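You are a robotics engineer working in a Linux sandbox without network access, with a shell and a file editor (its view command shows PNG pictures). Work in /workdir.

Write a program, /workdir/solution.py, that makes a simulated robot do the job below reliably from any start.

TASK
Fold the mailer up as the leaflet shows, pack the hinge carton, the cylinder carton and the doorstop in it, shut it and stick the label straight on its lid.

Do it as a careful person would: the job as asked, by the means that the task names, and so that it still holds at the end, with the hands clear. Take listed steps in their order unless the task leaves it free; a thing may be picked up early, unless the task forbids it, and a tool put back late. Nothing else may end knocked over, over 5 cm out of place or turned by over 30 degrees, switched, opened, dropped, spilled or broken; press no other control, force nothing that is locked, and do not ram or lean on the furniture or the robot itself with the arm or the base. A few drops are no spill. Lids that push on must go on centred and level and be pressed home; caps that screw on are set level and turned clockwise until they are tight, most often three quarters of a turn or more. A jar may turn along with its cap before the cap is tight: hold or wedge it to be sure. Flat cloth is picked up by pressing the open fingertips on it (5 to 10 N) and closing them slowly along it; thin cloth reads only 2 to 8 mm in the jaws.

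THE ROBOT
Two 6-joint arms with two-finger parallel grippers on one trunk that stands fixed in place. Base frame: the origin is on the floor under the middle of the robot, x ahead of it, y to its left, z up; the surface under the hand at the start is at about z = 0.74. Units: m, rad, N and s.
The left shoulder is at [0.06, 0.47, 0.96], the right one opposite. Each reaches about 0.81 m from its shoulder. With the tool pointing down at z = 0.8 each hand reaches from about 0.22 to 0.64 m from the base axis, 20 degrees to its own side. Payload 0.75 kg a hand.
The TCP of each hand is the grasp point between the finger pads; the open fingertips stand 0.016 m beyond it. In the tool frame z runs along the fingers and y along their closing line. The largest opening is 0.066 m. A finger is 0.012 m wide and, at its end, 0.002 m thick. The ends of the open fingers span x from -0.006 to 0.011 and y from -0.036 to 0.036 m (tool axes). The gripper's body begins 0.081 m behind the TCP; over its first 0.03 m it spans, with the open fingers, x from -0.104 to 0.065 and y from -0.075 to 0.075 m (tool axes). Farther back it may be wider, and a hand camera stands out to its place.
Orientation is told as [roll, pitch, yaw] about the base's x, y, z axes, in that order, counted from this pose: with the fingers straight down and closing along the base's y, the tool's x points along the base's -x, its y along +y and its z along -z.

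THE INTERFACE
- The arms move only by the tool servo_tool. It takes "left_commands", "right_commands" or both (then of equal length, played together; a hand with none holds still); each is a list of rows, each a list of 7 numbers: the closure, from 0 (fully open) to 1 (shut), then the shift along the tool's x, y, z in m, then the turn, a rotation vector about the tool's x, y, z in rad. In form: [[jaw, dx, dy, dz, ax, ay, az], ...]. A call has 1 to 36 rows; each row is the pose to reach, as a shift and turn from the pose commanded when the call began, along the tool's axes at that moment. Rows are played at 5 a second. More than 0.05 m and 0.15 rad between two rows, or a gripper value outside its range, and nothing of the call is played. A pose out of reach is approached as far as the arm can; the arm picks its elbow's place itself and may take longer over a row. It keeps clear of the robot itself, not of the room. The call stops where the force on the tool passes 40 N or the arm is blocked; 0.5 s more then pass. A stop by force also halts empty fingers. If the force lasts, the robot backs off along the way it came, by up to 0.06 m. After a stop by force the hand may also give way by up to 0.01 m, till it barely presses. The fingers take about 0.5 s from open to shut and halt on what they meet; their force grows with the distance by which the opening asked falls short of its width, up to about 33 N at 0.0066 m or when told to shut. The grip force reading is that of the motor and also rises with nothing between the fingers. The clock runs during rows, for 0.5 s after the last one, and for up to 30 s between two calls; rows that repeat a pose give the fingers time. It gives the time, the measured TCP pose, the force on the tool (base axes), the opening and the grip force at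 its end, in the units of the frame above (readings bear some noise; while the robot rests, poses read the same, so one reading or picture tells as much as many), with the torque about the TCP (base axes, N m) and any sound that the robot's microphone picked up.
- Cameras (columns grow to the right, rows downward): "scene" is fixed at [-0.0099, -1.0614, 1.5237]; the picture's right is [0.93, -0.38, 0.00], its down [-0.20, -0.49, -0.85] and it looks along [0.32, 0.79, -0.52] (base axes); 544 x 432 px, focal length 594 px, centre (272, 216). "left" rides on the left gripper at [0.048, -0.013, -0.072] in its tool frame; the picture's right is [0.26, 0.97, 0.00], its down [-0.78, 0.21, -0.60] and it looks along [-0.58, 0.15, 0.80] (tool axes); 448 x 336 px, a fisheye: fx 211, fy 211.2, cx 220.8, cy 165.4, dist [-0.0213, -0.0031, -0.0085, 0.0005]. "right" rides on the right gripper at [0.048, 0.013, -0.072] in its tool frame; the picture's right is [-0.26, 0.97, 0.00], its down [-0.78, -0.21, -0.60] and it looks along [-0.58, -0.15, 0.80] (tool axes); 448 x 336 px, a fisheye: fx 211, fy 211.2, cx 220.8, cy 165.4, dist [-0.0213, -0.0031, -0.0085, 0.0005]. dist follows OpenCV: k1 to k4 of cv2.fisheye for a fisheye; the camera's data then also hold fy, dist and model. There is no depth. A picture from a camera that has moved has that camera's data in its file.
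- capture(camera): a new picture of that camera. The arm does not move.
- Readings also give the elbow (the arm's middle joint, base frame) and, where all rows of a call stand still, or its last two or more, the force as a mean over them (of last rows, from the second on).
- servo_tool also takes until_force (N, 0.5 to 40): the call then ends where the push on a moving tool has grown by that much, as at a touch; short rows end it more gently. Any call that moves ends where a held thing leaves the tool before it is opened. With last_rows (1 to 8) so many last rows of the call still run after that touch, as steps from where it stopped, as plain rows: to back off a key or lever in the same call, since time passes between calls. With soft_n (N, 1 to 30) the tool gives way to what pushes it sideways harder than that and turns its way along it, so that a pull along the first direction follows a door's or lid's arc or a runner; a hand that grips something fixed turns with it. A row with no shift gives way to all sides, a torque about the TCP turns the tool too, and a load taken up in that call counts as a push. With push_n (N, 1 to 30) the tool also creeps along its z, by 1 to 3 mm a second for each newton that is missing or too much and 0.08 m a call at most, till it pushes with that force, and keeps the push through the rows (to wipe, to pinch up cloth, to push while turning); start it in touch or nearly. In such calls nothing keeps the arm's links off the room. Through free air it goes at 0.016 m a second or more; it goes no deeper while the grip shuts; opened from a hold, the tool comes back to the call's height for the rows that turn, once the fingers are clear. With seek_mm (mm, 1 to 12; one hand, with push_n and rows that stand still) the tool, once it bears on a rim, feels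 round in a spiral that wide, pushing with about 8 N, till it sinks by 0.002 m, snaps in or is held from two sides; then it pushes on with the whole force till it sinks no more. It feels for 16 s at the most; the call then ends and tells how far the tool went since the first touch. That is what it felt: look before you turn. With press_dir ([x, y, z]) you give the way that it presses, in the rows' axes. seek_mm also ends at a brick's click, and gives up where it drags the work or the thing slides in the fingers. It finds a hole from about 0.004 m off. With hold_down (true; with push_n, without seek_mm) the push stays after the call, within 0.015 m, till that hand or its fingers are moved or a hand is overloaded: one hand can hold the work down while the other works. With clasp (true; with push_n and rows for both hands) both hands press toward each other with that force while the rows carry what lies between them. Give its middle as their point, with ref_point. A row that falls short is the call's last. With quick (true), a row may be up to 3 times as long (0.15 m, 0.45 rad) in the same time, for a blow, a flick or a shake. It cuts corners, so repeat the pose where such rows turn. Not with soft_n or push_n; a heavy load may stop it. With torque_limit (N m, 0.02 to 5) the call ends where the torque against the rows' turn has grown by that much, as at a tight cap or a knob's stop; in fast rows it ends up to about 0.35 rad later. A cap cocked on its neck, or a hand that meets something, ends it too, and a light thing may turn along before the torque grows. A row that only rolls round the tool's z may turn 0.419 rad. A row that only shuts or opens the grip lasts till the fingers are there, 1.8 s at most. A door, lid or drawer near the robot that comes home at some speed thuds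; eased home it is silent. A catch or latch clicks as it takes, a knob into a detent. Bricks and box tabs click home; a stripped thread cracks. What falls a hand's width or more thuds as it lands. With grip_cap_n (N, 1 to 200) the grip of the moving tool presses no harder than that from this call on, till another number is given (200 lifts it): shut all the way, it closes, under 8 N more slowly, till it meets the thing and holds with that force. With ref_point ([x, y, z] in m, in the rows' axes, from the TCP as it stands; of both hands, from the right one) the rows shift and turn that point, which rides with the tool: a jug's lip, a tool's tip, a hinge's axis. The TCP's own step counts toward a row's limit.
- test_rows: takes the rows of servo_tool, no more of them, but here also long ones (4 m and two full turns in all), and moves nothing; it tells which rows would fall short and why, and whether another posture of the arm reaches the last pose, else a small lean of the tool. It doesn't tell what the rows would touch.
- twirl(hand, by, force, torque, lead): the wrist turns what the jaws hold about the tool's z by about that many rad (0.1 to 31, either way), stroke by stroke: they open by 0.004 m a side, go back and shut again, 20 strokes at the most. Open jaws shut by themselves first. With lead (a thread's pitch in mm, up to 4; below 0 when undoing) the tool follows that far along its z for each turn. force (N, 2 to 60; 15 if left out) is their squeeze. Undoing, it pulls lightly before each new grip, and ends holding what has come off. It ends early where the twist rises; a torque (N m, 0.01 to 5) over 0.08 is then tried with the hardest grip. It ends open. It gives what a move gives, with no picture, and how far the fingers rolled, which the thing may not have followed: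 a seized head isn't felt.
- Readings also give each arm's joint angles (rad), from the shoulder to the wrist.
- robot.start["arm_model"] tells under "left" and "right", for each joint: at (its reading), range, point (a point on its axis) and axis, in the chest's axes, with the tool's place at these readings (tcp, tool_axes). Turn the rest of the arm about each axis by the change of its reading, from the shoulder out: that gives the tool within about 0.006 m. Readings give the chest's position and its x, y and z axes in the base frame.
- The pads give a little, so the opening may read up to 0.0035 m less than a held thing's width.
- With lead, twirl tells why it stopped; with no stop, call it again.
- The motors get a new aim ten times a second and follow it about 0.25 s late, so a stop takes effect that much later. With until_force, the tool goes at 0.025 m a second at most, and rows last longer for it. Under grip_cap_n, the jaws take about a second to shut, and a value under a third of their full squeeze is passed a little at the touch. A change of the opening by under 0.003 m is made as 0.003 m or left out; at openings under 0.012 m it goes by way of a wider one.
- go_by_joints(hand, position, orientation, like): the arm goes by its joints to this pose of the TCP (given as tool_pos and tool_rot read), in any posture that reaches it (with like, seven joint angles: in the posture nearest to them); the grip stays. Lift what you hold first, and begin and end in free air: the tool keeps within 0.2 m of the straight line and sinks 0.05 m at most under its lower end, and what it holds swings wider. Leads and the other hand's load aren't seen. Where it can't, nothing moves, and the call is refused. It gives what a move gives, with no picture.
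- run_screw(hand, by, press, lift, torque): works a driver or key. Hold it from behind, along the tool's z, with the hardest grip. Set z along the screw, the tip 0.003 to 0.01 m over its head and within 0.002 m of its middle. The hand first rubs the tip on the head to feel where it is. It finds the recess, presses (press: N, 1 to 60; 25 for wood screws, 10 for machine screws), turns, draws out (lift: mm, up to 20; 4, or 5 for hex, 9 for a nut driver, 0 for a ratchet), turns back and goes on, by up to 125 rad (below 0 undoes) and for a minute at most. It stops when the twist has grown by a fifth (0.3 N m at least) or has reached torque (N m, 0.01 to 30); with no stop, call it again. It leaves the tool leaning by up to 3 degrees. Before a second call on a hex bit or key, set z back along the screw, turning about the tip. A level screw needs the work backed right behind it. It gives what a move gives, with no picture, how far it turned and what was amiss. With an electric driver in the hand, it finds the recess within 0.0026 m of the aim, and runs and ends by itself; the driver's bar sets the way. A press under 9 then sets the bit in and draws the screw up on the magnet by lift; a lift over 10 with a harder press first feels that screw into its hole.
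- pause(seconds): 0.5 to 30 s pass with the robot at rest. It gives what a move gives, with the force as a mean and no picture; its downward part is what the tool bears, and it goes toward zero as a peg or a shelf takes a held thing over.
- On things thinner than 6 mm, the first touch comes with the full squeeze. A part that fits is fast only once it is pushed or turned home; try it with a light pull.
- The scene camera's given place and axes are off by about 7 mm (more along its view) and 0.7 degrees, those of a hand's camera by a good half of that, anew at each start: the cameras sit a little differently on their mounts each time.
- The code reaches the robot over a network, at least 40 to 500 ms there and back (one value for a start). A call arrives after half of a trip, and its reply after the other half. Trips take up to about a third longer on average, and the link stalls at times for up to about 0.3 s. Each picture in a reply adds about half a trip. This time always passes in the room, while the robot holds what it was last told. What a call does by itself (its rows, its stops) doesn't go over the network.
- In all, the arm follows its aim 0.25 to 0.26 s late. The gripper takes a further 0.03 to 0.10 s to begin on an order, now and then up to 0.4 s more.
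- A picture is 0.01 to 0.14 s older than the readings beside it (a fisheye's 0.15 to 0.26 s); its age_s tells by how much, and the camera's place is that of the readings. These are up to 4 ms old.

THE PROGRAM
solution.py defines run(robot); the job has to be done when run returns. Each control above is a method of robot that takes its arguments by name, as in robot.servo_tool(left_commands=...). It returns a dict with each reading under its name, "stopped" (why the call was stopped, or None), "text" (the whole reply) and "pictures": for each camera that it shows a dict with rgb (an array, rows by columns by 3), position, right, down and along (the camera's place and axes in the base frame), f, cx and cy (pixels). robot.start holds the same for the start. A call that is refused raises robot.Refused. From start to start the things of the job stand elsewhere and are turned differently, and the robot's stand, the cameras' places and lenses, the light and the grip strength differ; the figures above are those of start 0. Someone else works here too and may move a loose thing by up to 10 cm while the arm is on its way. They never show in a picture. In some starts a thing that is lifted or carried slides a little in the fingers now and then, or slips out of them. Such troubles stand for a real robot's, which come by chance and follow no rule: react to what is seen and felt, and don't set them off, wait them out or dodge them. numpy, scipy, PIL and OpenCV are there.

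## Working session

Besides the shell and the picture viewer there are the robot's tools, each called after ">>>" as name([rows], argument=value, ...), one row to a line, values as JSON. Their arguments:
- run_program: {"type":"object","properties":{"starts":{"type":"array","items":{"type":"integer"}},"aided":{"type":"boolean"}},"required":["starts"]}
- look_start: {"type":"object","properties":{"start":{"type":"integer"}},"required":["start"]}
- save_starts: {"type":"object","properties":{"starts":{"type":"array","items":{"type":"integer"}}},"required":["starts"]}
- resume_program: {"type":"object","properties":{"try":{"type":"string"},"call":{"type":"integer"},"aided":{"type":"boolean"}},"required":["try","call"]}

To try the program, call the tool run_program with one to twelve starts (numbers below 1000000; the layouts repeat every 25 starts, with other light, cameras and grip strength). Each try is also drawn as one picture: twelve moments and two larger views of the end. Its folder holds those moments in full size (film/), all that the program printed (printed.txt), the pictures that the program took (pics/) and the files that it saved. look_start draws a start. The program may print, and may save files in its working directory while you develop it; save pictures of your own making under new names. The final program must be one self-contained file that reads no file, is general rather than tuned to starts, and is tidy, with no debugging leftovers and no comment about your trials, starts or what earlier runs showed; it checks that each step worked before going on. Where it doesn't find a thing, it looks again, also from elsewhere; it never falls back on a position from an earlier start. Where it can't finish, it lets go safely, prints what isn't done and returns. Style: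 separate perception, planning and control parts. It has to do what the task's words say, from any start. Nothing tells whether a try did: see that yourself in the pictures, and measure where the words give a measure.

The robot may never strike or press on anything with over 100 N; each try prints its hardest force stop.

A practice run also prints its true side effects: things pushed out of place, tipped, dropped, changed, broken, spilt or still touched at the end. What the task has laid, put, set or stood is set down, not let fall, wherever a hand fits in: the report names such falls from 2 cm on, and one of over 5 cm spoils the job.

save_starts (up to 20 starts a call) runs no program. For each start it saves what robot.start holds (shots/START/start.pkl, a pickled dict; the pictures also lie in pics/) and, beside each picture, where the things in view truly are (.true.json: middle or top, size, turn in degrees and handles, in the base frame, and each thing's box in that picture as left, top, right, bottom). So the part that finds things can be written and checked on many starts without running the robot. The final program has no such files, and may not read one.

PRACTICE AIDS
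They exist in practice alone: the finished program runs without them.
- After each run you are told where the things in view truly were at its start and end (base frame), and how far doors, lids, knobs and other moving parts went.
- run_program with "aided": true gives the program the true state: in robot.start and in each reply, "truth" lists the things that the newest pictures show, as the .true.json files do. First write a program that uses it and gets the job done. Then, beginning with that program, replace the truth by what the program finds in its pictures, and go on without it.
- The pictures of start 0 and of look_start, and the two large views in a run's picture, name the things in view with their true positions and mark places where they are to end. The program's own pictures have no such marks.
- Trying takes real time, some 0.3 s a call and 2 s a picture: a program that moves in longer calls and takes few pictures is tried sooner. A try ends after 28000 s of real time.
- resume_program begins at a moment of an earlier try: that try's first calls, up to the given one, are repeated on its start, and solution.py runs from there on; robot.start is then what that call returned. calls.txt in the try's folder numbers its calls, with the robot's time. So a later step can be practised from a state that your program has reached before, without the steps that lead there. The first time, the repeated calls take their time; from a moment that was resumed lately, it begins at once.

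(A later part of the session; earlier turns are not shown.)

View /workdir/tmp/m0.png

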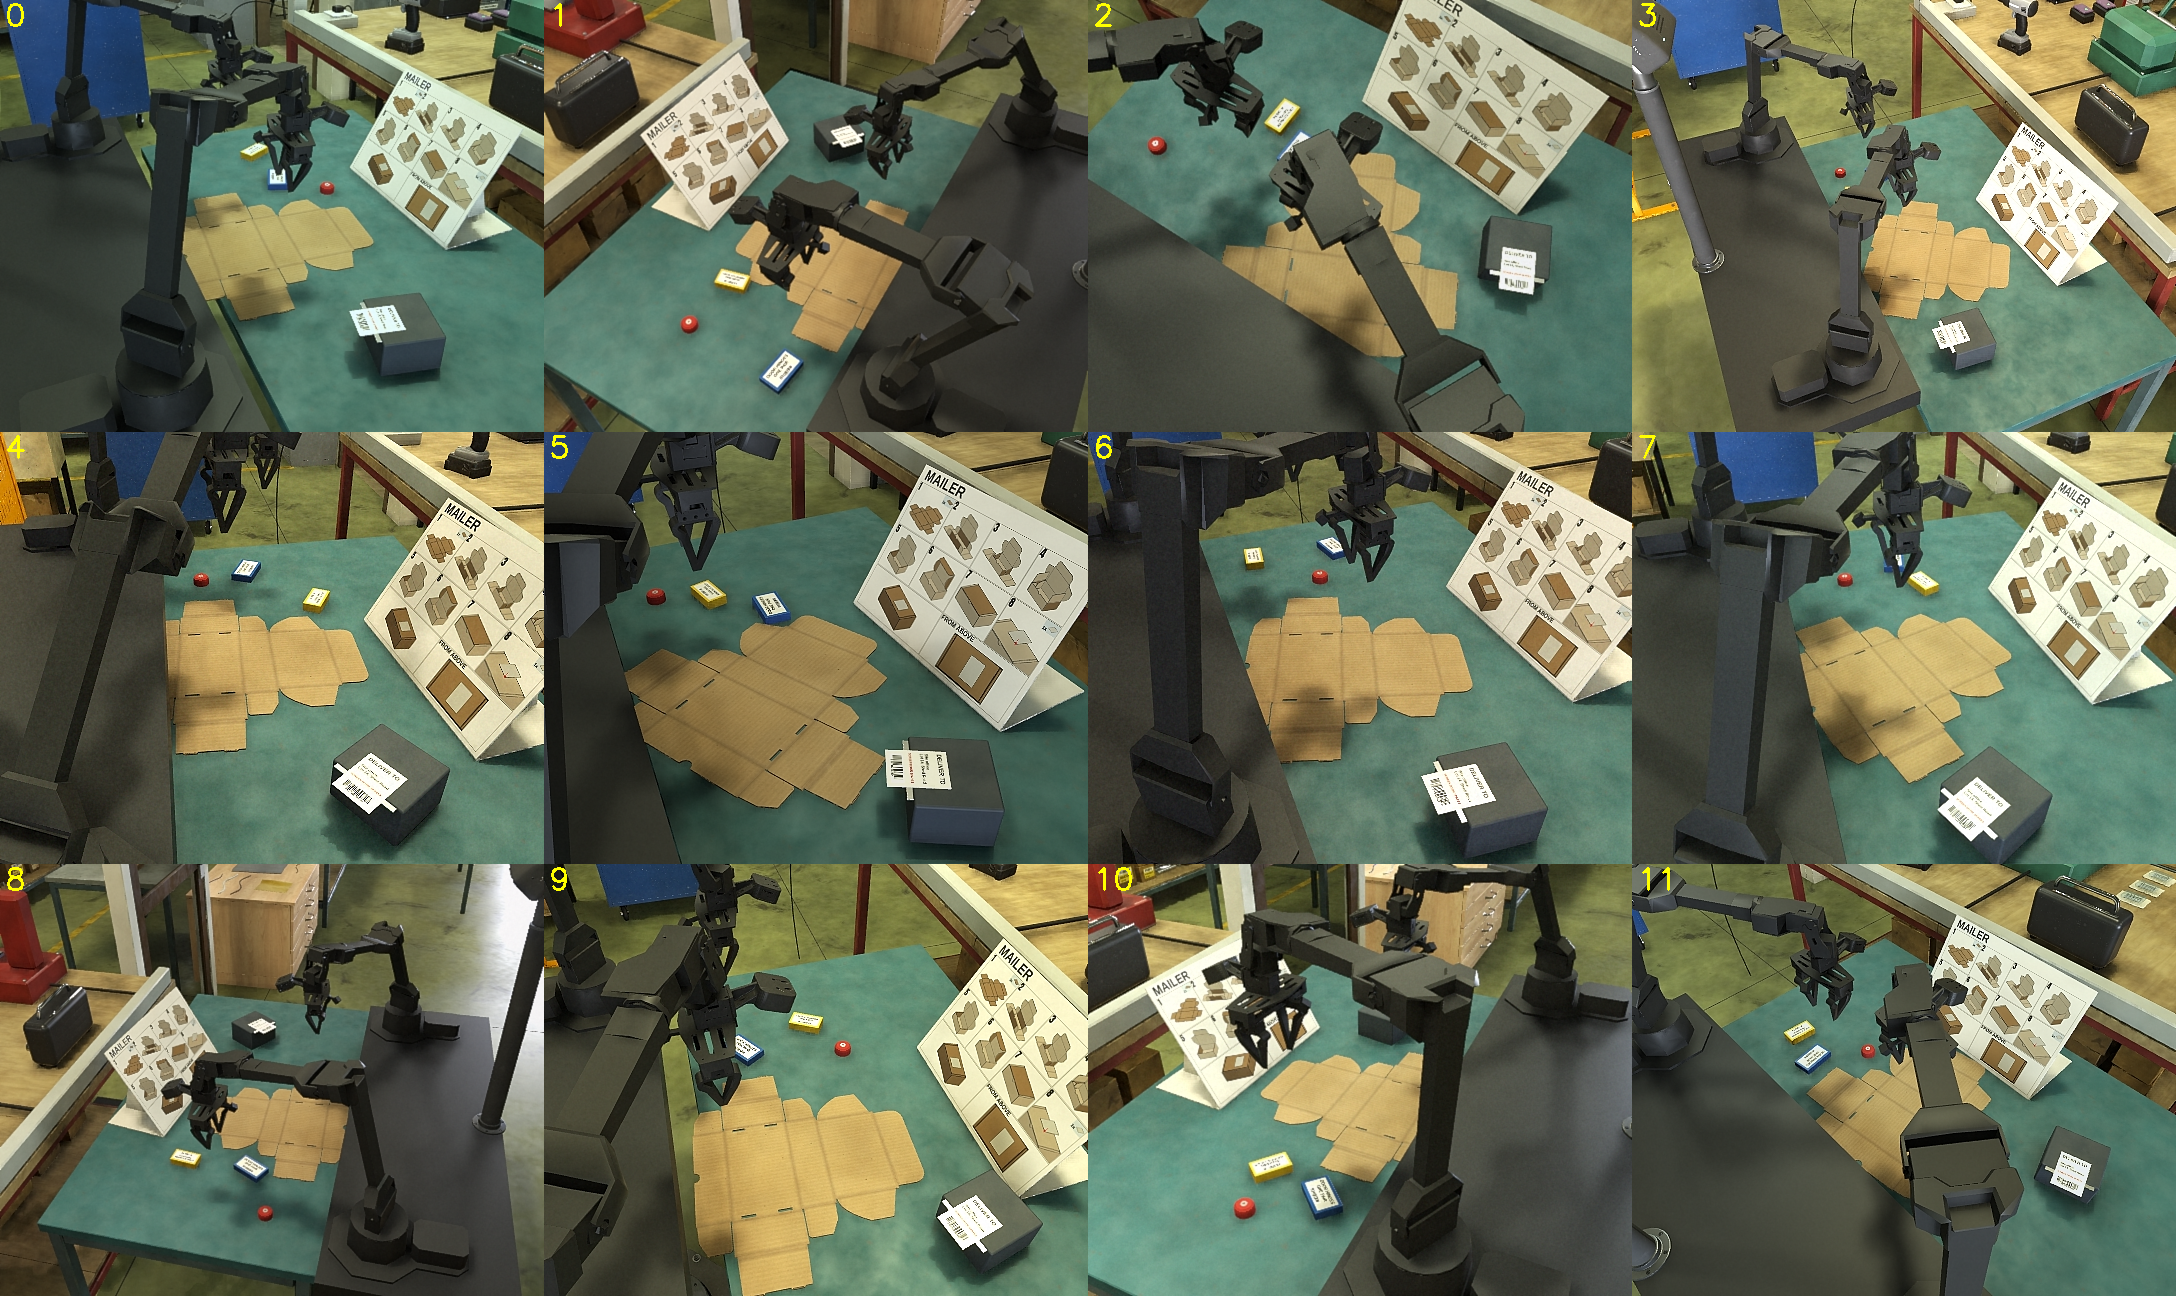

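View /workdir/tmp/m1.png

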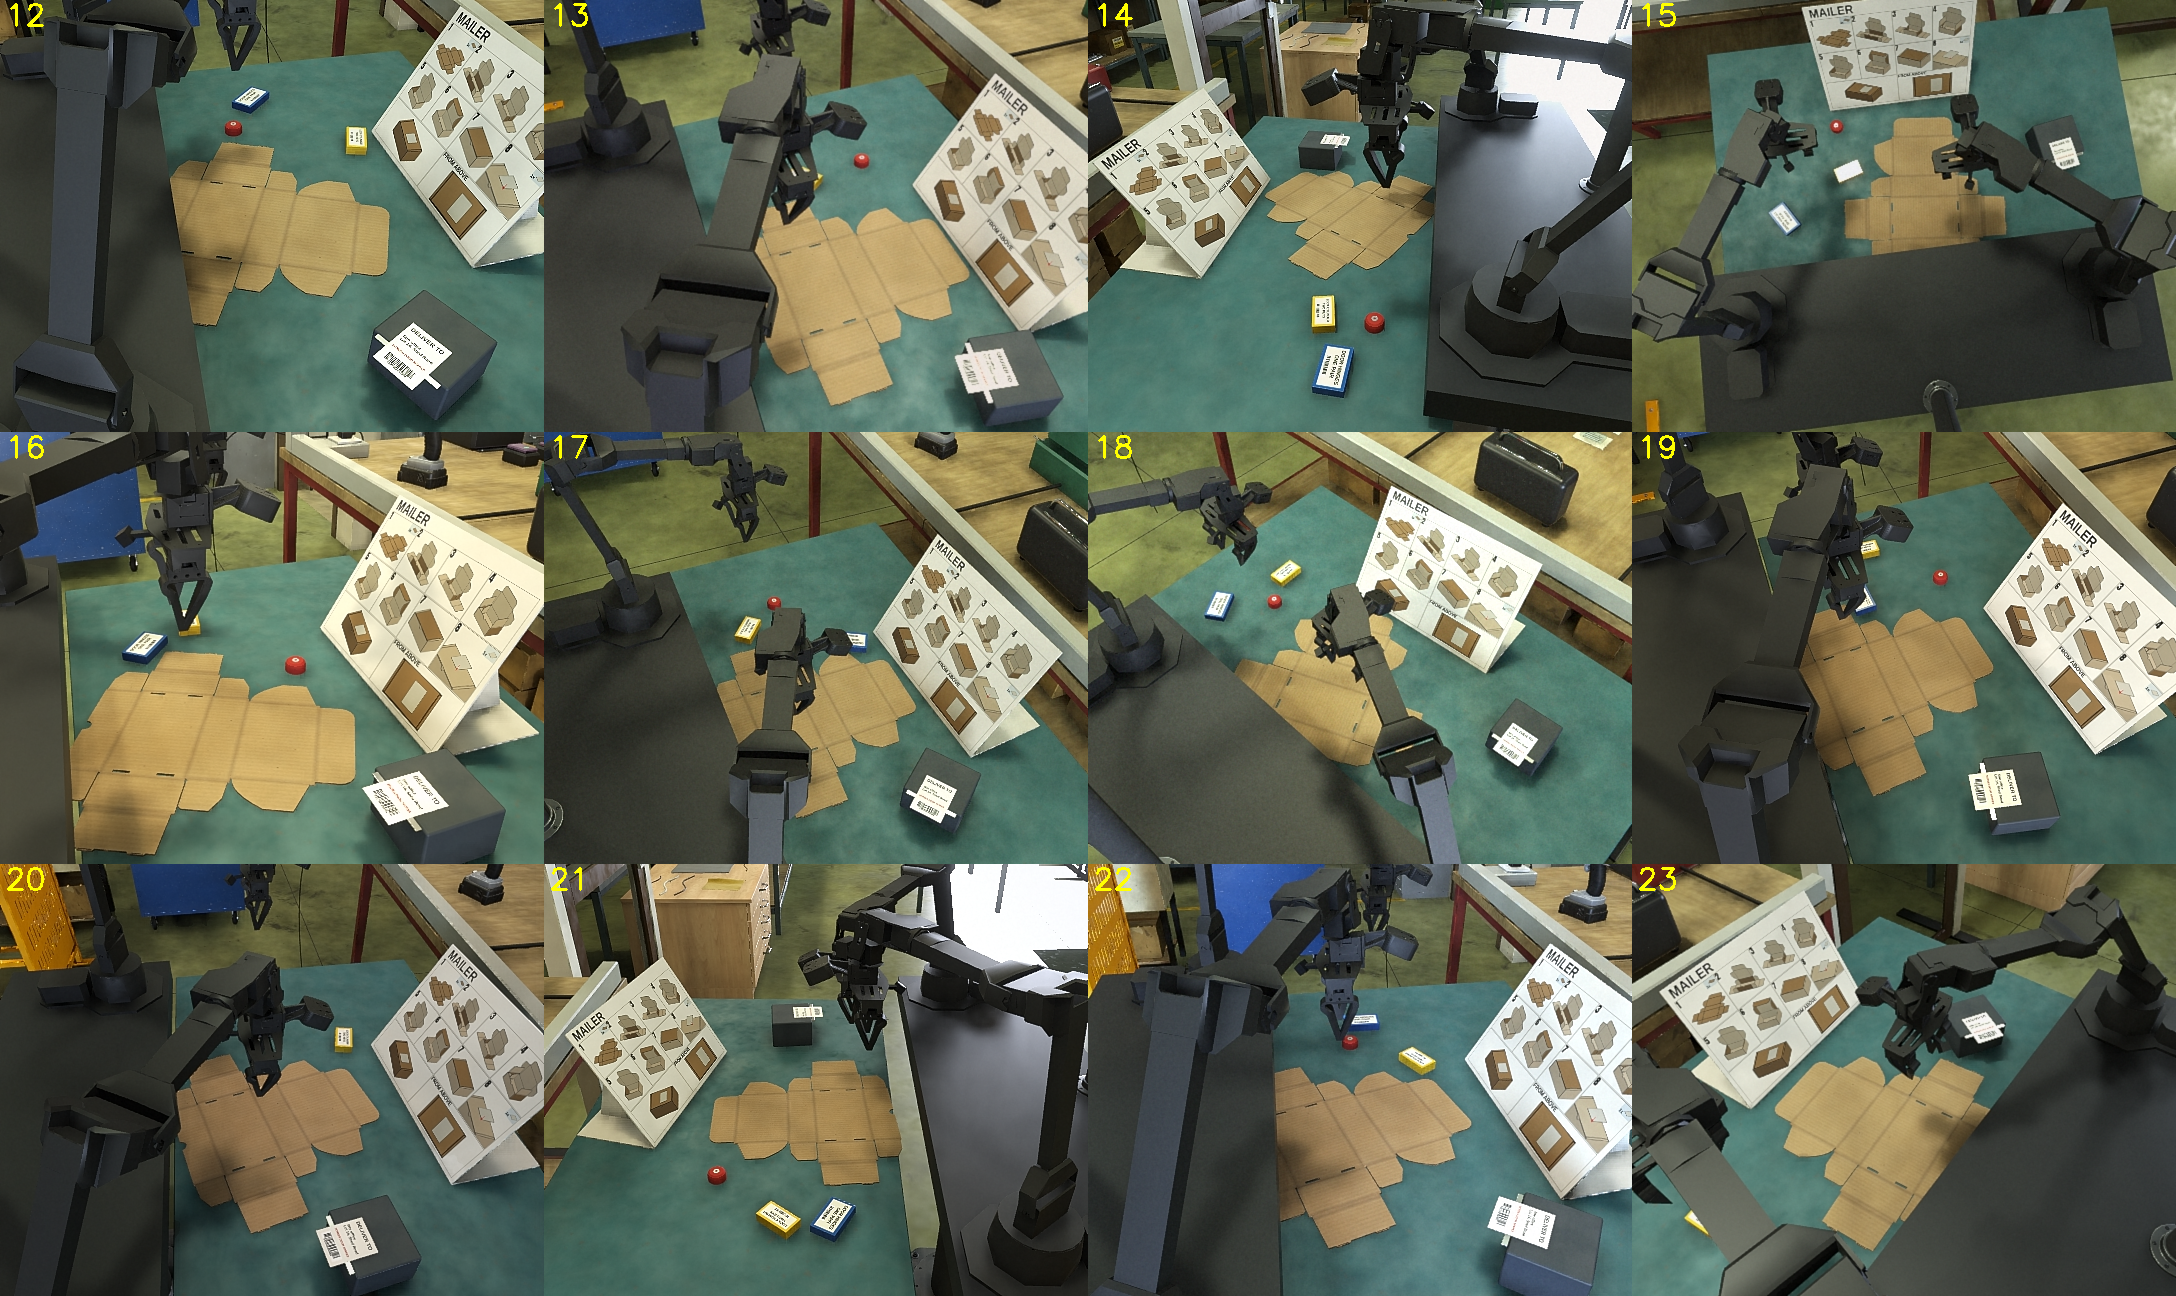

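```bash
cd /workdir; python3 -c "
import pickle, cv2, numpy as np, json
T={}
for s in range(25):
    d=pickle.load(open(f'shots/{s}/start.pkl','rb'))
    p=d['pictures']['scene']
    print(s, p['position'], p['f'], p['rgb'].shape, d['left_tool_pos'], d['right_tool_pos'], d['chest position'], d['pictures']['left']['f'], d['pictures']['right']['f'], d['left_opening'])
    for c in ['scene','left','right']:
        for t in json.load(open(f'shots/{s}/pics/000_{c}.true.json'))['things']:
            T.setdefault(t['name'],[]).append(s)
for k,v in T.items(): print(k,len(set(v)))
"
```

```text
0 [-0.0099 -1.0614  1.5237] 593.5 (432, 544, 3) [0.3803, 0.174, 0.9827] [0.3871, -0.158, 0.9734] [-0.0001, -0.0002, 0.9601] 211.0 211.0 0.0659
1 [-0.0429  0.9398  1.809 ] 553.4 (432, 544, 3) [0.2918, 0.4396, 1.0361] [0.289, 0.0103, 0.949] [-0.0001, -0.0001, 0.96] 211.0 211.0 0.0659
2 [ 0.0794 -0.2475  1.7922] 545.6 (432, 544, 3) [0.3732, 0.1891, 0.9932] [0.2821, -0.0684, 1.0634] [-0.0, -0.0001, 0.96] 211.0 211.0 0.066
3 [-0.13   -1.233   2.1021] 593.5 (432, 544, 3) [0.3192, 0.1529, 1.0465] [0.319, -0.1529, 1.025] [0.0001, 0.0002, 0.96] 211.0 211.0 0.066
4 [ 0.216  -0.7544  1.3582] 507.8 (432, 544, 3) [0.4164, 0.3288, 1.0099] [0.29, -0.0007, 1.0623] [0.0, -0.0, 0.96] 211.0 211.0 0.0659
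5 [ 0.1603 -0.7015  1.3962] 593.5 (432, 544, 3) [0.3545, 0.2223, 1.0361] [0.2853, -0.0532, 1.0673] [0.0, 0.0001, 0.9599] 211.0 211.0 0.0661
6 [ 0.099  -0.8487  1.3875] 530.3 (432, 544, 3) [0.3695, 0.1963, 1.023] [0.3777, -0.1792, 0.9944] [-0.0001, -0.0, 0.96] 211.0 211.0 0.0661
7 [ 0.155  -0.7582  1.4323] 513.1 (432, 544, 3) [0.3532, 0.2251, 1.0759] [0.346, -0.0737, 1.0141] [0.0001, 0.0, 0.96] 211.0 211.0 0.0659
8 [0.082  1.3442 1.9045] 593.5 (432, 544, 3) [0.4693, 0.3508, 0.9721] [0.2862, -0.0499, 1.0642] [-0.0001, 0.0, 0.96] 211.0 211.0 0.066
9 [ 0.2735 -0.555   1.5485] 504.8 (432, 544, 3) [0.338, 0.2471, 1.0406] [0.2796, -0.0778, 1.0633] [0.0001, -0.0, 0.9602] 211.0 211.0 0.0659
10 [-0.0967  0.9928  1.5312] 593.5 (432, 544, 3) [0.3688, 0.321, 1.0469] [0.2885, -0.0298, 1.0379] [0.0001, 0.0, 0.9599] 211.0 211.0 0.0659
11 [-0.0373 -0.4841  1.6231] 430.2 (432, 544, 3) [0.3276, 0.1337, 0.9909] [0.3203, -0.1506, 1.034] [-0.0, -0.0, 0.96] 211.0 211.0 0.0659
12 [ 0.1624 -0.7734  1.4194] 556.9 (432, 544, 3) [0.3539, 0.2232, 1.0483] [0.2859, -0.0474, 1.0783] [0.0001, -0.0, 0.9601] 211.0 211.0 0.0659
13 [ 0.1577 -0.5477  1.5664] 508.0 (432, 544, 3) [0.3843, 0.3087, 1.0214] [0.2864, -0.0481, 1.0509] [-0.0001, -0.0002, 0.96] 211.0 211.0 0.0659
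14 [0.2122 0.9488 1.3662] 420.1 (432, 544, 3) [0.2659, 0.4005, 1.0652] [0.2879, 0.0263, 0.9484] [-0.0, 0.0002, 0.9599] 211.0 211.0 0.0661
15 [0.1747 0.0479 1.8285] 374.4 (432, 544, 3) [0.4223, 0.2715, 1.0268] [0.3375, -0.1072, 1.0363] [0.0001, -0.0001, 0.9601] 211.0 211.0 0.0659
16 [ 0.241  -0.7162  1.3305] 593.5 (432, 544, 3) [0.4714, 0.3518, 1.0131] [0.3401, -0.0984, 1.0212] [0.0001, 0.0001, 0.96] 211.0 211.0 0.066
17 [ 0.0456 -0.663   1.835 ] 593.5 (432, 544, 3) [0.3437, 0.4646, 1.0193] [0.289, 0.0085, 0.9485] [0.0001, -0.0002, 0.9601] 211.0 211.0 0.0659
18 [-0.158  -0.4636  1.9658] 593.5 (432, 544, 3) [0.3274, 0.3921, 1.0167] [0.2896, 0.007, 1.0002] [0.0001, 0.0001, 0.9601] 211.0 211.0 0.066
19 [ 0.2138 -0.5446  1.6128] 458.8 (432, 544, 3) [0.3228, 0.1471, 1.0511] [0.2837, -0.0611, 1.0747] [-0.0, -0.0001, 0.9599] 211.0 211.0 0.066
20 [ 0.301  -0.6049  1.5192] 471.2 (432, 544, 3) [0.3995, 0.3548, 1.0679] [0.3525, -0.0311, 0.9737] [-0.0001, 0.0, 0.96] 211.0 211.0 0.0659
21 [0.3657 1.0965 1.573 ] 593.5 (432, 544, 3) [0.3094, 0.1721, 1.0631] [0.3404, -0.0962, 0.9726] [-0.0001, -0.0001, 0.9599] 211.0 211.0 0.0659
22 [ 0.2106 -0.7118  1.4046] 527.6 (432, 544, 3) [0.4123, 0.3764, 1.0029] [0.2893, -0.016, 1.0085] [0.0001, -0.0, 0.9599] 211.0 211.0 0.066
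23 [-0.0384  0.5063  1.6419] 513.1 (432, 544, 3) [0.3738, 0.41, 1.0671] [0.2891, 0.0138, 0.9772] [-0.0, -0.0001, 0.9599] 211.0 211.0 0.066
24 [-0.2571 -0.7856  2.1675] 593.5 (432, 544, 3) [0.3896, 0.3727, 1.0734] [0.3504, -0.0485, 0.9918] [-0.0, 0.0, 0.9601] 211.0 211.0 0.066
mailer 25
hinge carton 25
mailer inside 25
cylinder carton 25
doorstop 25
label 25
mailer right back ear 20
mailer left inner wall 16
mailer right outer wall 25
mailer left wall top 14
mailer right wall top 21
mailer left outer wall 16
mailer right lid wing 12
mailer right inner wall 17
mailer left back ear 18
mailer back wall 21
mailer right front ear 19
mailer front wall 21
mailer left lid wing 7
mailer lid 11
mailer tuck flap 1
mailer left front ear 11
```

```bash
cd /workdir; cat > tmp/geo.py <<'E'
import json, numpy as np
G={}
for s in range(25):
    T={}
    for c in ['scene','left','right']:
        for t in json.load(open(f'shots/{s}/pics/000_{c}.true.json'))['things']: T[t['name']]=t
    m=T['mailer']; a=np.radians(m['yaw']+90); c=np.array(m['centre'])
    R=np.array([[np.cos(a),-np.sin(a),0],[np.sin(a),np.cos(a),0],[0,0,1]])
    for n,t in T.items():
        if n.startswith('mailer '):
            for k in ['centre','pivot','top']:
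                if k in t: G.setdefault((n,k),[]).append(R.T@(np.array(t[k])-c))
            if 'axis' in t: G.setdefault((n,'axis'),[]).append(R.T@np.array(t['axis'])/1000)
            for h in t.get('handles',[]): G.setdefault((n,'handle'),[]).append(R.T@(np.array(h)-c))
            if 'shut_open' in t: G.setdefault((n,'so'),[]).append(np.array(t['shut_open']+[t['now']])/1000)
for k in sorted(G): print(k, np.round(np.mean(G[k],0)*1000,1), len(G[k]))
E
python3 tmp/geo.py
```

```text
('mailer back wall', 'axis') [ 0. -1.  0.] 21
('mailer back wall', 'centre') [93.1 -0.   0. ] 21
('mailer back wall', 'pivot') [61.5 -0.   0. ] 21
('mailer back wall', 'so') [90.  0.  0.] 21
('mailer front wall', 'axis') [-0.  1.  0.] 21
('mailer front wall', 'centre') [-92.9  -0.2   0. ] 21
('mailer front wall', 'pivot') [-61.4  -0.2   0. ] 21
('mailer front wall', 'so') [90.  0.  0.] 21
('mailer inside', 'top') [ 4.1 -0.   2. ] 25
('mailer left back ear', 'axis') [ 1. -0.  0.] 18
('mailer left back ear', 'centre') [ 91.8 127.5   0. ] 18
('mailer left back ear', 'handle') [ 87.8 149.4   0. ] 18
('mailer left back ear', 'pivot') [93.9 99.9  0. ] 18
('mailer left back ear', 'so') [90.  0.  0.] 18
('mailer left front ear', 'axis') [1. 0. 0.] 11
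('mailer left front ear', 'centre') [-91.9 127.3   0. ] 11
('mailer left front ear', 'handle') [-88.  149.2   0. ] 11
('mailer left front ear', 'pivot') [-94.1  99.8   0. ] 11
('mailer left front ear', 'so') [90.  0.  0.] 11
('mailer left inner wall', 'axis') [ 1. -0.  0.] 16
('mailer left inner wall', 'centre') [2.000e-01 2.044e+02 0.000e+00] 16
('mailer left inner wall', 'handle') [2.000e-01 2.275e+02 0.000e+00] 16
('mailer left inner wall', 'pivot') [  0.2 173.3   0. ] 16
('mailer left inner wall', 'so') [90.  0.  0.] 16
('mailer left lid wing', 'axis') [ 1. -0.  0.] 7
('mailer left lid wing', 'centre') [185.5 115.1   0. ] 7
('mailer left lid wing', 'handle') [198.6 137.7   0. ] 7
('mailer left lid wing', 'pivot') [183.1  91.7   0. ] 7
('mailer left lid wing', 'so') [90.  0.  0.] 7
('mailer left outer wall', 'axis') [ 1. -0.  0.] 16
('mailer left outer wall', 'centre') [1.000e-01 1.349e+02 0.000e+00] 16
('mailer left outer wall', 'pivot') [1.000e-01 1.032e+02 0.000e+00] 16
('mailer left outer wall', 'so') [90.  0.  0.] 16
('mailer left wall top', 'axis') [ 1. -0.  0.] 14
('mailer left wall top', 'centre') [  0.3 170.    0. ] 14
('mailer left wall top', 'pivot') [  0.2 166.5   0. ] 14
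('mailer left wall top', 'so') [90.  0.  0.] 14
('mailer lid', 'axis') [ 0. -1.  0.] 11
('mailer lid', 'centre') [184.6   0.2   0. ] 11
('mailer lid', 'pivot') [1.247e+02 1.000e-01 0.000e+00] 11
('mailer lid', 'so') [90.  0.  0.] 11
('mailer right back ear', 'axis') [-1. -0.  0.] 20
('mailer right back ear', 'centre') [  91.8 -127.6    0. ] 20
('mailer right back ear', 'handle') [  87.9 -149.3    0. ] 20
('mailer right back ear', 'pivot') [ 93.8 -99.9   0. ] 20
('mailer right back ear', 'so') [90.  0.  0.] 20
('mailer right front ear', 'axis') [-1. -0.  0.] 19
('mailer right front ear', 'centre') [ -91.7 -127.5    0. ] 19
('mailer right front ear', 'handle') [ -87.7 -149.6    0. ] 19
('mailer right front ear', 'pivot') [-93.7 -99.9   0. ] 19
('mailer right front ear', 'so') [90.  0.  0.] 19
('mailer right inner wall', 'axis') [-1. -0.  0.] 17
('mailer right inner wall', 'centre') [ 3.000e-01 -2.043e+02  1.000e-01] 17
('mailer right inner wall', 'handle') [ 3.000e-01 -2.275e+02  1.000e-01] 17
('mailer right inner wall', 'pivot') [ 4.000e-01 -1.732e+02  1.000e-01] 17
('mailer right inner wall', 'so') [90.  0.  0.] 17
('mailer right lid wing', 'axis') [-1. -0.  0.] 12
('mailer right lid wing', 'centre') [ 185.5 -115.3    0. ] 12
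('mailer right lid wing', 'handle') [ 198.4 -137.9    0. ] 12
('mailer right lid wing', 'pivot') [183. -92.   0.] 12
('mailer right lid wing', 'so') [90.  0.  0.] 12
('mailer right outer wall', 'axis') [-1. -0.  0.] 25
('mailer right outer wall', 'centre') [ 1.000e-01 -1.351e+02  0.000e+00] 25
('mailer right outer wall', 'pivot') [ 1.000e-01 -1.032e+02  0.000e+00] 25
('mailer right outer wall', 'so') [90.  0.  0.] 25
('mailer right wall top', 'axis') [-1. -0.  0.] 21
('mailer right wall top', 'centre') [ 1.000e-01 -1.699e+02  0.000e+00] 21
('mailer right wall top', 'pivot') [ 1.000e-01 -1.663e+02  0.000e+00] 21
('mailer right wall top', 'so') [90.  0.  0.] 21
('mailer tuck flap', 'axis') [-0. -1.  0.] 1
('mailer tuck flap', 'centre') [272.   -1.1   0. ] 1
('mailer tuck flap', 'handle') [291.7  -1.4   0. ] 1
('mailer tuck flap', 'pivot') [244.3  -1.4   0. ] 1
('mailer tuck flap', 'so') [90.  0.  0.] 1
```

>>> look_start(start=21)

```text
time_s: 0.0
left_tool_pos: [0.3094, 0.1721, 1.0631]
left_tool_rot: [0.009, 0.007, -0.002]
left_force: [-0.3, -0.7, 0.7]
left_wrist_torque: [0.0, 0.0, 0.01]
left_opening: 0.0659
left_gripper_force: 0.0
left_joint angles: [0.873, 0.106, 0.0, 1.429, 0.0, 1.618, 0.871]
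left_elbow: [0.1181, 0.4002, 1.2521]
right_tool_pos: [0.3404, -0.0962, 0.9726]
right_tool_rot: [-0.01, 0.007, 0.002]
right_force: [-0.7, -1.4, 0.0]
right_wrist_torque: [0.04, -0.05, 0.01]
right_opening: 0.0659
right_gripper_force: 0.0
right_joint angles: [0.927, 0.403, 0.0, 1.302, 0.0, 1.45, 0.925]
right_elbow: [0.164, -0.3321, 1.2131]
chest position: [-0.0001, -0.0001, 0.9599]
chest axes: [[1.0, 0.0, 0.0], [0.0, 1.0, 0.0], [0.0, 0.0, 1.0]]
pictures: runs/003_start21/pics/000_scene.png, runs/003_start21/pics/000_right.png, runs/003_start21/pics/000_left.png
```

```bash
cd /workdir; cat > solution.py <<'E'
import numpy as np, time, cv2
from scipy.spatial.transform import Rotation as Rot
R0=np.diag([-1.,1.,-1.])
def rpy2R(r): return Rot.from_euler('xyz',r).as_matrix()@R0
def run(robot):
    st=robot.start
    cmd={h:(np.array(st[h+'_tool_pos']),rpy2R(st[h+'_tool_rot'])) for h in ('left','right')}
    def move(h,p,rpy,jaw=0):
        p=np.array(p,float);R=rpy2R(rpy)
        p0,Ra=cmd[h]
        d=Ra.T@(p-p0); w=Rot.from_matrix(Ra.T@R).as_rotvec()
        n=int(max(np.linalg.norm(d)/0.03,np.linalg.norm(w)/0.1,1))+1
        rows=[[jaw,*(d*(i+1)/n),*(w*(i+1)/n)] for i in range(n)]
        t=time.time()
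        r=robot.servo_tool(**{h+'_commands':rows})
        cmd[h]=(p,R)
        print(h,p,rpy,'real',round(time.time()-t,2),list(r['pictures']))
        print(r['text'])
        return r
    def cap(c):
        t=time.time(); r=robot.capture(camera=c); print('cap',time.time()-t, r.keys()); return r
    move('right',[0.35,-0.35,1.0],[0,0,0])
    move('left',[0.50,0.1,0.95],[0,-0.4,0]); cap('left')
    move('left',[0.58,0.12,0.93],[0,-0.4,0]); cap('left')
    move('left',[0.58,0.0,0.93],[0,-0.4,0]); cap('left')
    move('left',[0.35,0.35,1.0],[0,0,0])
    move('right',[0.58,-0.12,0.93],[0,-0.4,0]); cap('right')
    move('right',[0.58,-0.0,0.93],[0,-0.4,0]); cap('right')
    move('right',[0.35,-0.35,1.0],[0,0,0]); cap('scene')
    print([a for a in dir(robot) if not a.startswith('_')])
E
```

```text
(no output)
```

>>> run_program(starts=[21], aided=true)

```text
start 21: the program ran to its end; ended at 18 s after 14 calls; force stops 0; side effects: none; picture: runs/004_start21/film.png
truly, at the start (base frame, m): mailer middle [0.353, -0.014, 0.741], turned -85.0 degrees; hinge carton middle [0.369, 0.321, 0.749], turned 62.0 degrees; mailer inside top [0.357, -0.014, 0.743], turned -85.0 degrees; cylinder carton middle [0.471, 0.327, 0.75], turned -37.0 degrees; doorstop middle [0.607, 0.208, 0.75], turned -28.0 degrees; label middle [0.446, -0.392, 0.815], turned -84.0 degrees; mailer right outer wall middle [0.365, -0.149, 0.741], turned to 0.0 degrees (shut 90.0, open 0.0); mailer right front ear middle [0.272, -0.149, 0.741], turned to -0.0 degrees (shut 90.0, open 0.0); mailer right wall top middle [0.368, -0.184, 0.741], turned to 0.0 degrees (shut 90.0, open 0.0); mailer front wall middle [0.26, -0.023, 0.741], turned to 0.0 degrees (shut 90.0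, open 0.0); mailer right back ear middle [0.455, -0.133, 0.741], turned to 0.0 degrees (shut 90.0, open 0.0); mailer right inner wall middle [0.371, -0.218, 0.741], turned to 0.0 degrees (shut 90.0, open 0.0); mailer back wall middle [0.445, -0.006, 0.741], turned to -0.0 degrees (shut 90.0, open 0.0); mailer left outer wall middle [0.341, 0.12, 0.741], turned to 0.0 degrees (shut 90.0, open 0.0); mailer left front ear middle [0.25, 0.104, 0.741], turned to -0.0 degrees (shut 90.0, open 0.0); mailer right lid wing middle [0.547, -0.113, 0.741], turned to 0.0 degrees (shut 90.0, open 0.0)
truly, at the end (base frame, m): mailer middle [0.353, -0.014, 0.741], turned -85.0 degrees; hinge carton middle [0.369, 0.321, 0.749], turned 62.0 degrees; mailer inside top [0.357, -0.014, 0.743], turned -85.0 degrees; cylinder carton middle [0.471, 0.327, 0.75], turned -37.0 degrees; doorstop middle [0.607, 0.208, 0.75], turned -28.0 degrees; label middle [0.446, -0.392, 0.815], turned -84.0 degrees; label feeder middle [0.489, -0.387, 0.777], turned -84.0 degrees; mailer right inner wall middle [0.371, -0.218, 0.741], turned to 0.0 degrees (shut 90.0, open 0.0); mailer left inner wall middle [0.335, 0.189, 0.741], turned to 0.0 degrees (shut 90.0, open 0.0); mailer right wall top middle [0.368, -0.184, 0.741], turned to 0.0 degrees (shut 90.0, open 0.0); mailer left wall top middle [0.338, 0.155, 0.741], turned to 0.0 degrees (shut 90.0, open 0.0); mailer right outer wall middle [0.365, -0.149, 0.741], turned to 0.0 degrees (shut 90.0, open 0.0); mailer right front ear middle [0.272, -0.149, 0.741], turned to -0.0 degrees (shut 90.0, open 0.0); mailer left outer wall middle [0.341, 0.12, 0.741], turned to 0.0 degrees (shut 90.0, open 0.0); mailer right back ear middle [0.455, -0.133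, 0.741], turned to 0.0 degrees (shut 90.0, open 0.0); mailer left back ear middle [0.433, 0.121, 0.741], turned to 0.0 degrees (shut 90.0, open 0.0)
truly, parts that move: mailer right outer wall turns from 90 (shut) to 0 (open) degrees: 0 at the start, 0 to 0 on the way, 0 at the end; mailer right front ear turns from 90 (shut) to 0 (open) degrees: -0 at the start, -0 to -0 on the way, -0 at the end; mailer right wall top turns from 90 (shut) to 0 (open) degrees: 0 at the start, 0 to 0 on the way, 0 at the end; mailer front wall turns from 90 (shut) to 0 (open) degrees: 0 at the start, 0 to 0 on the way, 0 at the end; mailer right back ear turns from 90 (shut) to 0 (open) degrees: 0 at the start, 0 to 0 on the way, 0 at the end; mailer right inner wall turns from 90 (shut) to 0 (open) degrees: 0 at the start, 0 to 0 on the way, 0 at the end; mailer back wall turns from 90 (shut) to 0 (open) degrees: -0 at the start, -0 to -0 on the way, -0 at the end; mailer left outer wall turns from 90 (shut) to 0 (open) degrees: 0 at the start, 0 to 0 on the way, 0 at the end
tool_rot: [0.009, -0.393, -0.003]
right_force: [-15.0, -11.9, -3.0]
right_wrist_torque: [0.16, -0.12, 0.01]
right_opening: 0.0659
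right_gripper_force: 0.1
right_joint angles: [0.665, 0.841, 0.0, 0.726, -0.244, 1.265, 0.705]
right_elbow: [0.2669, -0.3069, 1.1159]
right joints allow a turn about the tool's z of: [2.269, -3.665]
chest position: [-0.0001, -0.0001, 0.9599]
chest axes: [[1.0, 0.0, 0.0], [0.0, 1.0, 0.0], [0.0, 0.0, 1.0]]
cap 0.9391429424285889 dict_keys(['stopped', 'text', 'taken', 'truth', 'pictures'])
right [ 0.58 -0.    0.93] [0, -0.4, 0] real 0.71 []
time_s: 14.6
left_tool_pos: [0.3512, 0.4363, 0.9945]
left_tool_rot: [-0.012, 0.009, 0.005]
left_force: [7.0, -1.8, 0.7]
left_wrist_torque: [0.02, -0.26, 0.05]
left_opening: 0.0659
left_gripper_force: 0.0
left_joint angles: [0.106, -0.185, 0.0, 1.997, 0.012, 1.337, 0.108]
left_elbow: [0.063, 0.47, 1.266]
right_tool_pos: [0.5788, -0.0882, 0.9258]
right_tool_rot: [-0.004, -0.381, -0.005]
right_force: [-2.3, -2.6, 0.4]
right_wrist_torque: [-0.08, 0.16, -0.04]
right_opening: 0.0659
right_gripper_force: 0.2
right_joint angles: [0.71, 1.101, 0.0, 0.241, -0.25, 1.511, 0.693]
right_elbow: [0.283, -0.2782, 1.0431]
right hand out of reach, approached as far as the arm can: row 2 (row 2: the arm is stretched; short by 0.015 m and 0.0 rad)
right joints allow a turn about the tool's z of: [2.269, -3.665]
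chest position: [-0.0001, -0.0001, 0.9599]
chest axes: [[1.0, 0.0, 0.0], [0.0, 1.0, 0.0], [0.0, 0.0, 1.0]]
cap 0.6868417263031006 dict_keys(['stopped', 'text', 'taken', 'truth', 'pictures'])
right [ 0.35 -0.35  1.  ] [0, 0, 0] real 2.43 []
time_s: 18.4
left_tool_pos: [0.3506, 0.4365, 0.9945]
left_tool_rot: [-0.012, 0.009, 0.005]
left_force: [5.6, -1.4, -0.4]
left_wrist_torque: [0.0, -0.16, 0.02]
left_opening: 0.0659
left_gripper_force: 0.1
left_joint angles: [0.106, -0.187, 0.0, 1.998, 0.014, 1.339, 0.106]
left_elbow: [0.063, 0.47, 1.266]
right_tool_pos: [0.3531, -0.4358, 0.9964]
right_tool_rot: [0.014, 0.004, -0.002]
right_force: [8.8, 0.8, 1.1]
right_wrist_torque: [-0.01, -0.23, 0.01]
right_opening: 0.0659
right_gripper_force: 0.1
right_joint angles: [0.108, -0.185, 0.0, 1.99, 0.014, 1.339, 0.105]
right_elbow: [0.0631, -0.4701, 1.2659]
right joints allow a turn about the tool's z of: [2.967, -3.142]
chest position: [-0.0001, -0.0001, 0.9599]
chest axes: [[1.0, 0.0, 0.0], [0.0, 1.0, 0.0], [0.0, 0.0, 1.0]]
cap 0.5019228458404541 dict_keys(['stopped', 'text', 'taken', 'truth', 'pictures'])
['Refused', 'start']
```

```bash
cd /workdir; ls runs/004_start21 runs/004_start21/pics; cat runs/004_start21/calls.txt; grep -E "^(left|right) |tool_pos|tool_rot|reach" runs/004_start21/printed.txt | head -70
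```

```text
runs/004_start21:
calls.txt
film
film.png
pics
printed.txt
solution.py

runs/004_start21/pics:
000_left.json
000_left.png
000_right.json
000_right.png
000_scene.json
000_scene.png
003_left.json
003_left.png
006_left.json
006_left.png
008_left.json
008_left.png
012_right.json
012_right.png
014_right.json
014_right.png
016_scene.json
016_scene.png
1 2.4 s servo_tool
2 4.5 s servo_tool
3 4.6 s capture
4 5.8 s servo_tool
5 5.8 s capture
6 6.8 s servo_tool
7 6.9 s capture
8 10.6 s servo_tool
9 13.5 s servo_tool
10 13.6 s capture
11 14.6 s servo_tool
12 14.6 s capture
13 18.4 s servo_tool
14 18.4 s capture
right [ 0.35 -0.35  1.  ] [0, 0, 0] real 1.62 []
left_tool_pos: [0.309, 0.1718, 1.0631]
left_tool_rot: [0.007, 0.009, -0.002]
right_tool_pos: [0.3514, -0.3473, 0.9969]
right_tool_rot: [0.005, 0.005, -0.002]
right joints allow a turn about the tool's z of: [2.618, -3.316]
left [0.5  0.1  0.95] [0, -0.4, 0] real 1.51 []
left_tool_pos: [0.4963, 0.1016, 0.9521]
left_tool_rot: [0.0, -0.391, 0.0]
right_tool_pos: [0.3509, -0.3485, 0.997]
right_tool_rot: [0.005, 0.007, -0.002]
left joints allow a turn about the tool's z of: [3.84, -2.094]
left [0.58 0.12 0.93] [0, -0.4, 0] real 0.9 []
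left_tool_pos: [0.5788, 0.119, 0.9322]
left_tool_rot: [-0.005, -0.398, 0.004]
right_tool_pos: [0.3506, -0.3486, 0.9969]
right_tool_rot: [0.005, 0.007, -0.003]
left joints allow a turn about the tool's z of: [3.665, -2.269]
left [0.58 0.   0.93] [0, -0.4, 0] real 0.74 []
left_tool_pos: [0.5789, 0.0875, 0.9295]
left_tool_rot: [-0.002, -0.391, 0.003]
left hand out of reach, approached as far as the arm can: row 2 (row 2: the arm is stretched; short by 0.016 m and 0.0 rad)
right_tool_pos: [0.3505, -0.3488, 0.9969]
right_tool_rot: [0.005, 0.007, -0.003]
left joints allow a turn about the tool's z of: [3.665, -2.269]
left [0.35 0.35 1.  ] [0, 0, 0] real 2.5 []
left_tool_pos: [0.3527, 0.4355, 0.9952]
left_tool_rot: [-0.011, 0.005, 0.002]
right_tool_pos: [0.35, -0.3489, 0.9967]
right_tool_rot: [0.005, 0.009, -0.003]
left joints allow a turn about the tool's z of: [3.142, -2.967]
right [ 0.58 -0.12  0.93] [0, -0.4, 0] real 2.04 []
left_tool_pos: [0.3514, 0.4363, 0.9946]
left_tool_rot: [-0.012, 0.007, 0.005]
right_tool_pos: [0.5793, -0.1207, 0.9325]
right_tool_rot: [0.009, -0.393, -0.003]
right joints allow a turn about the tool's z of: [2.269, -3.665]
right [ 0.58 -0.    0.93] [0, -0.4, 0] real 0.71 []
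left_tool_pos: [0.3512, 0.4363, 0.9945]
left_tool_rot: [-0.012, 0.009, 0.005]
right_tool_pos: [0.5788, -0.0882, 0.9258]
right_tool_rot: [-0.004, -0.381, -0.005]
right hand out of reach, approached as far as the arm can: row 2 (row 2: the arm is stretched; short by 0.015 m and 0.0 rad)
right joints allow a turn about the tool's z of: [2.269, -3.665]
right [ 0.35 -0.35  1.  ] [0, 0, 0] real 2.43 []
left_tool_pos: [0.3506, 0.4365, 0.9945]
left_tool_rot: [-0.012, 0.009, 0.005]
right_tool_pos: [0.3531, -0.4358, 0.9964]
right_tool_rot: [0.014, 0.004, -0.002]
right joints allow a turn about the tool's z of: [2.967, -3.142]
```

View /workdir/runs/004_start21/film.png

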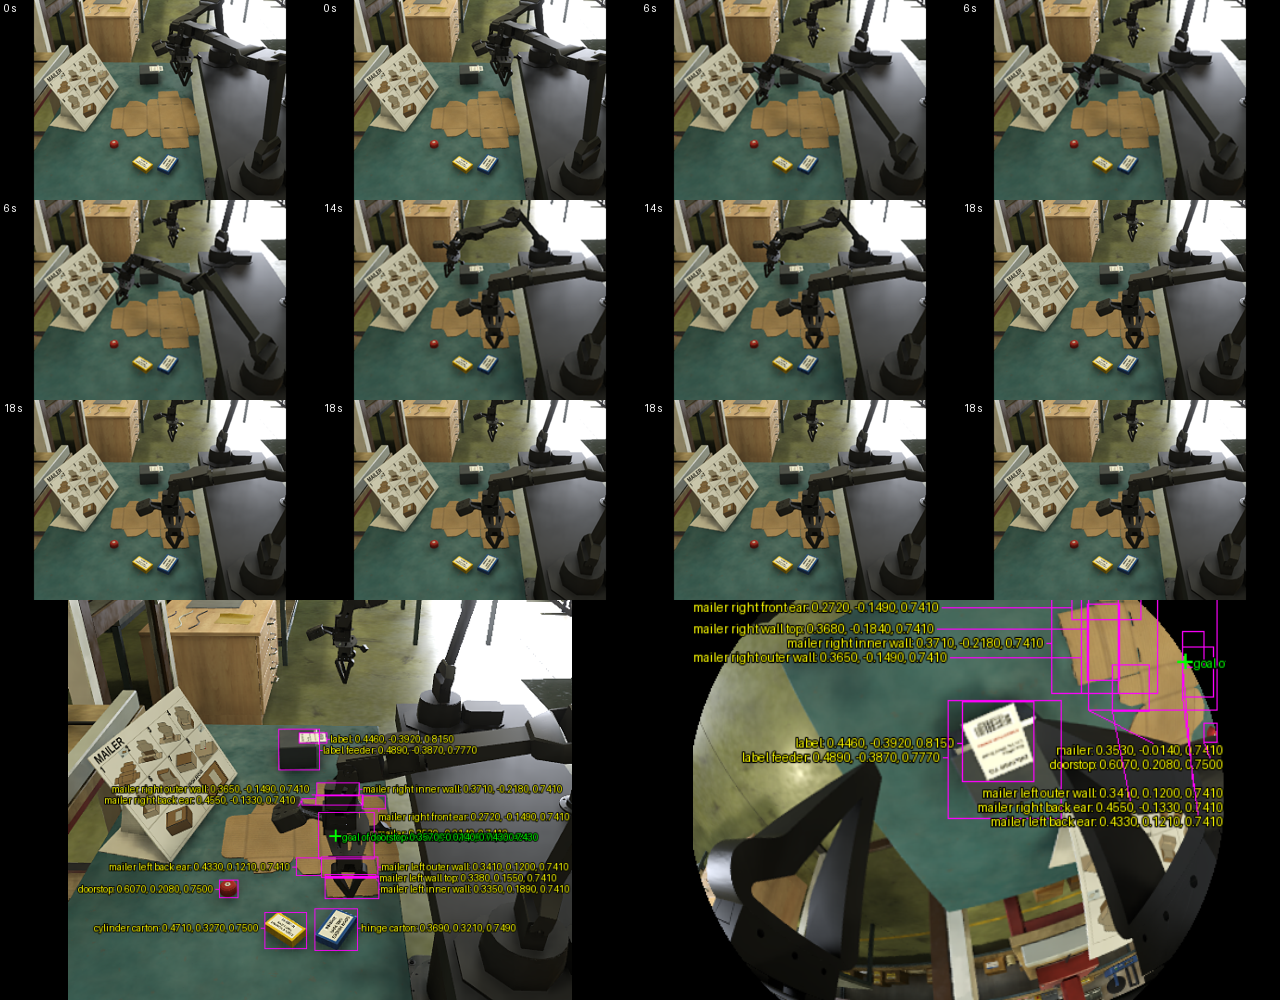

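```bash
cd /workdir; python3 -c "
import cv2, numpy as np
a=[cv2.resize(cv2.imread(f'runs/004_start21/pics/{n}.png')[::-1,::-1],None,fx=2.4,fy=2.4,interpolation=cv2.INTER_CUBIC) for n in ['006_left','008_left','012_right','014_right']]
cv2.imwrite('tmp/b.png', np.vstack([np.hstack(a[:2]),np.hstack(a[2:])]))
"
```

```text
(no output)
```

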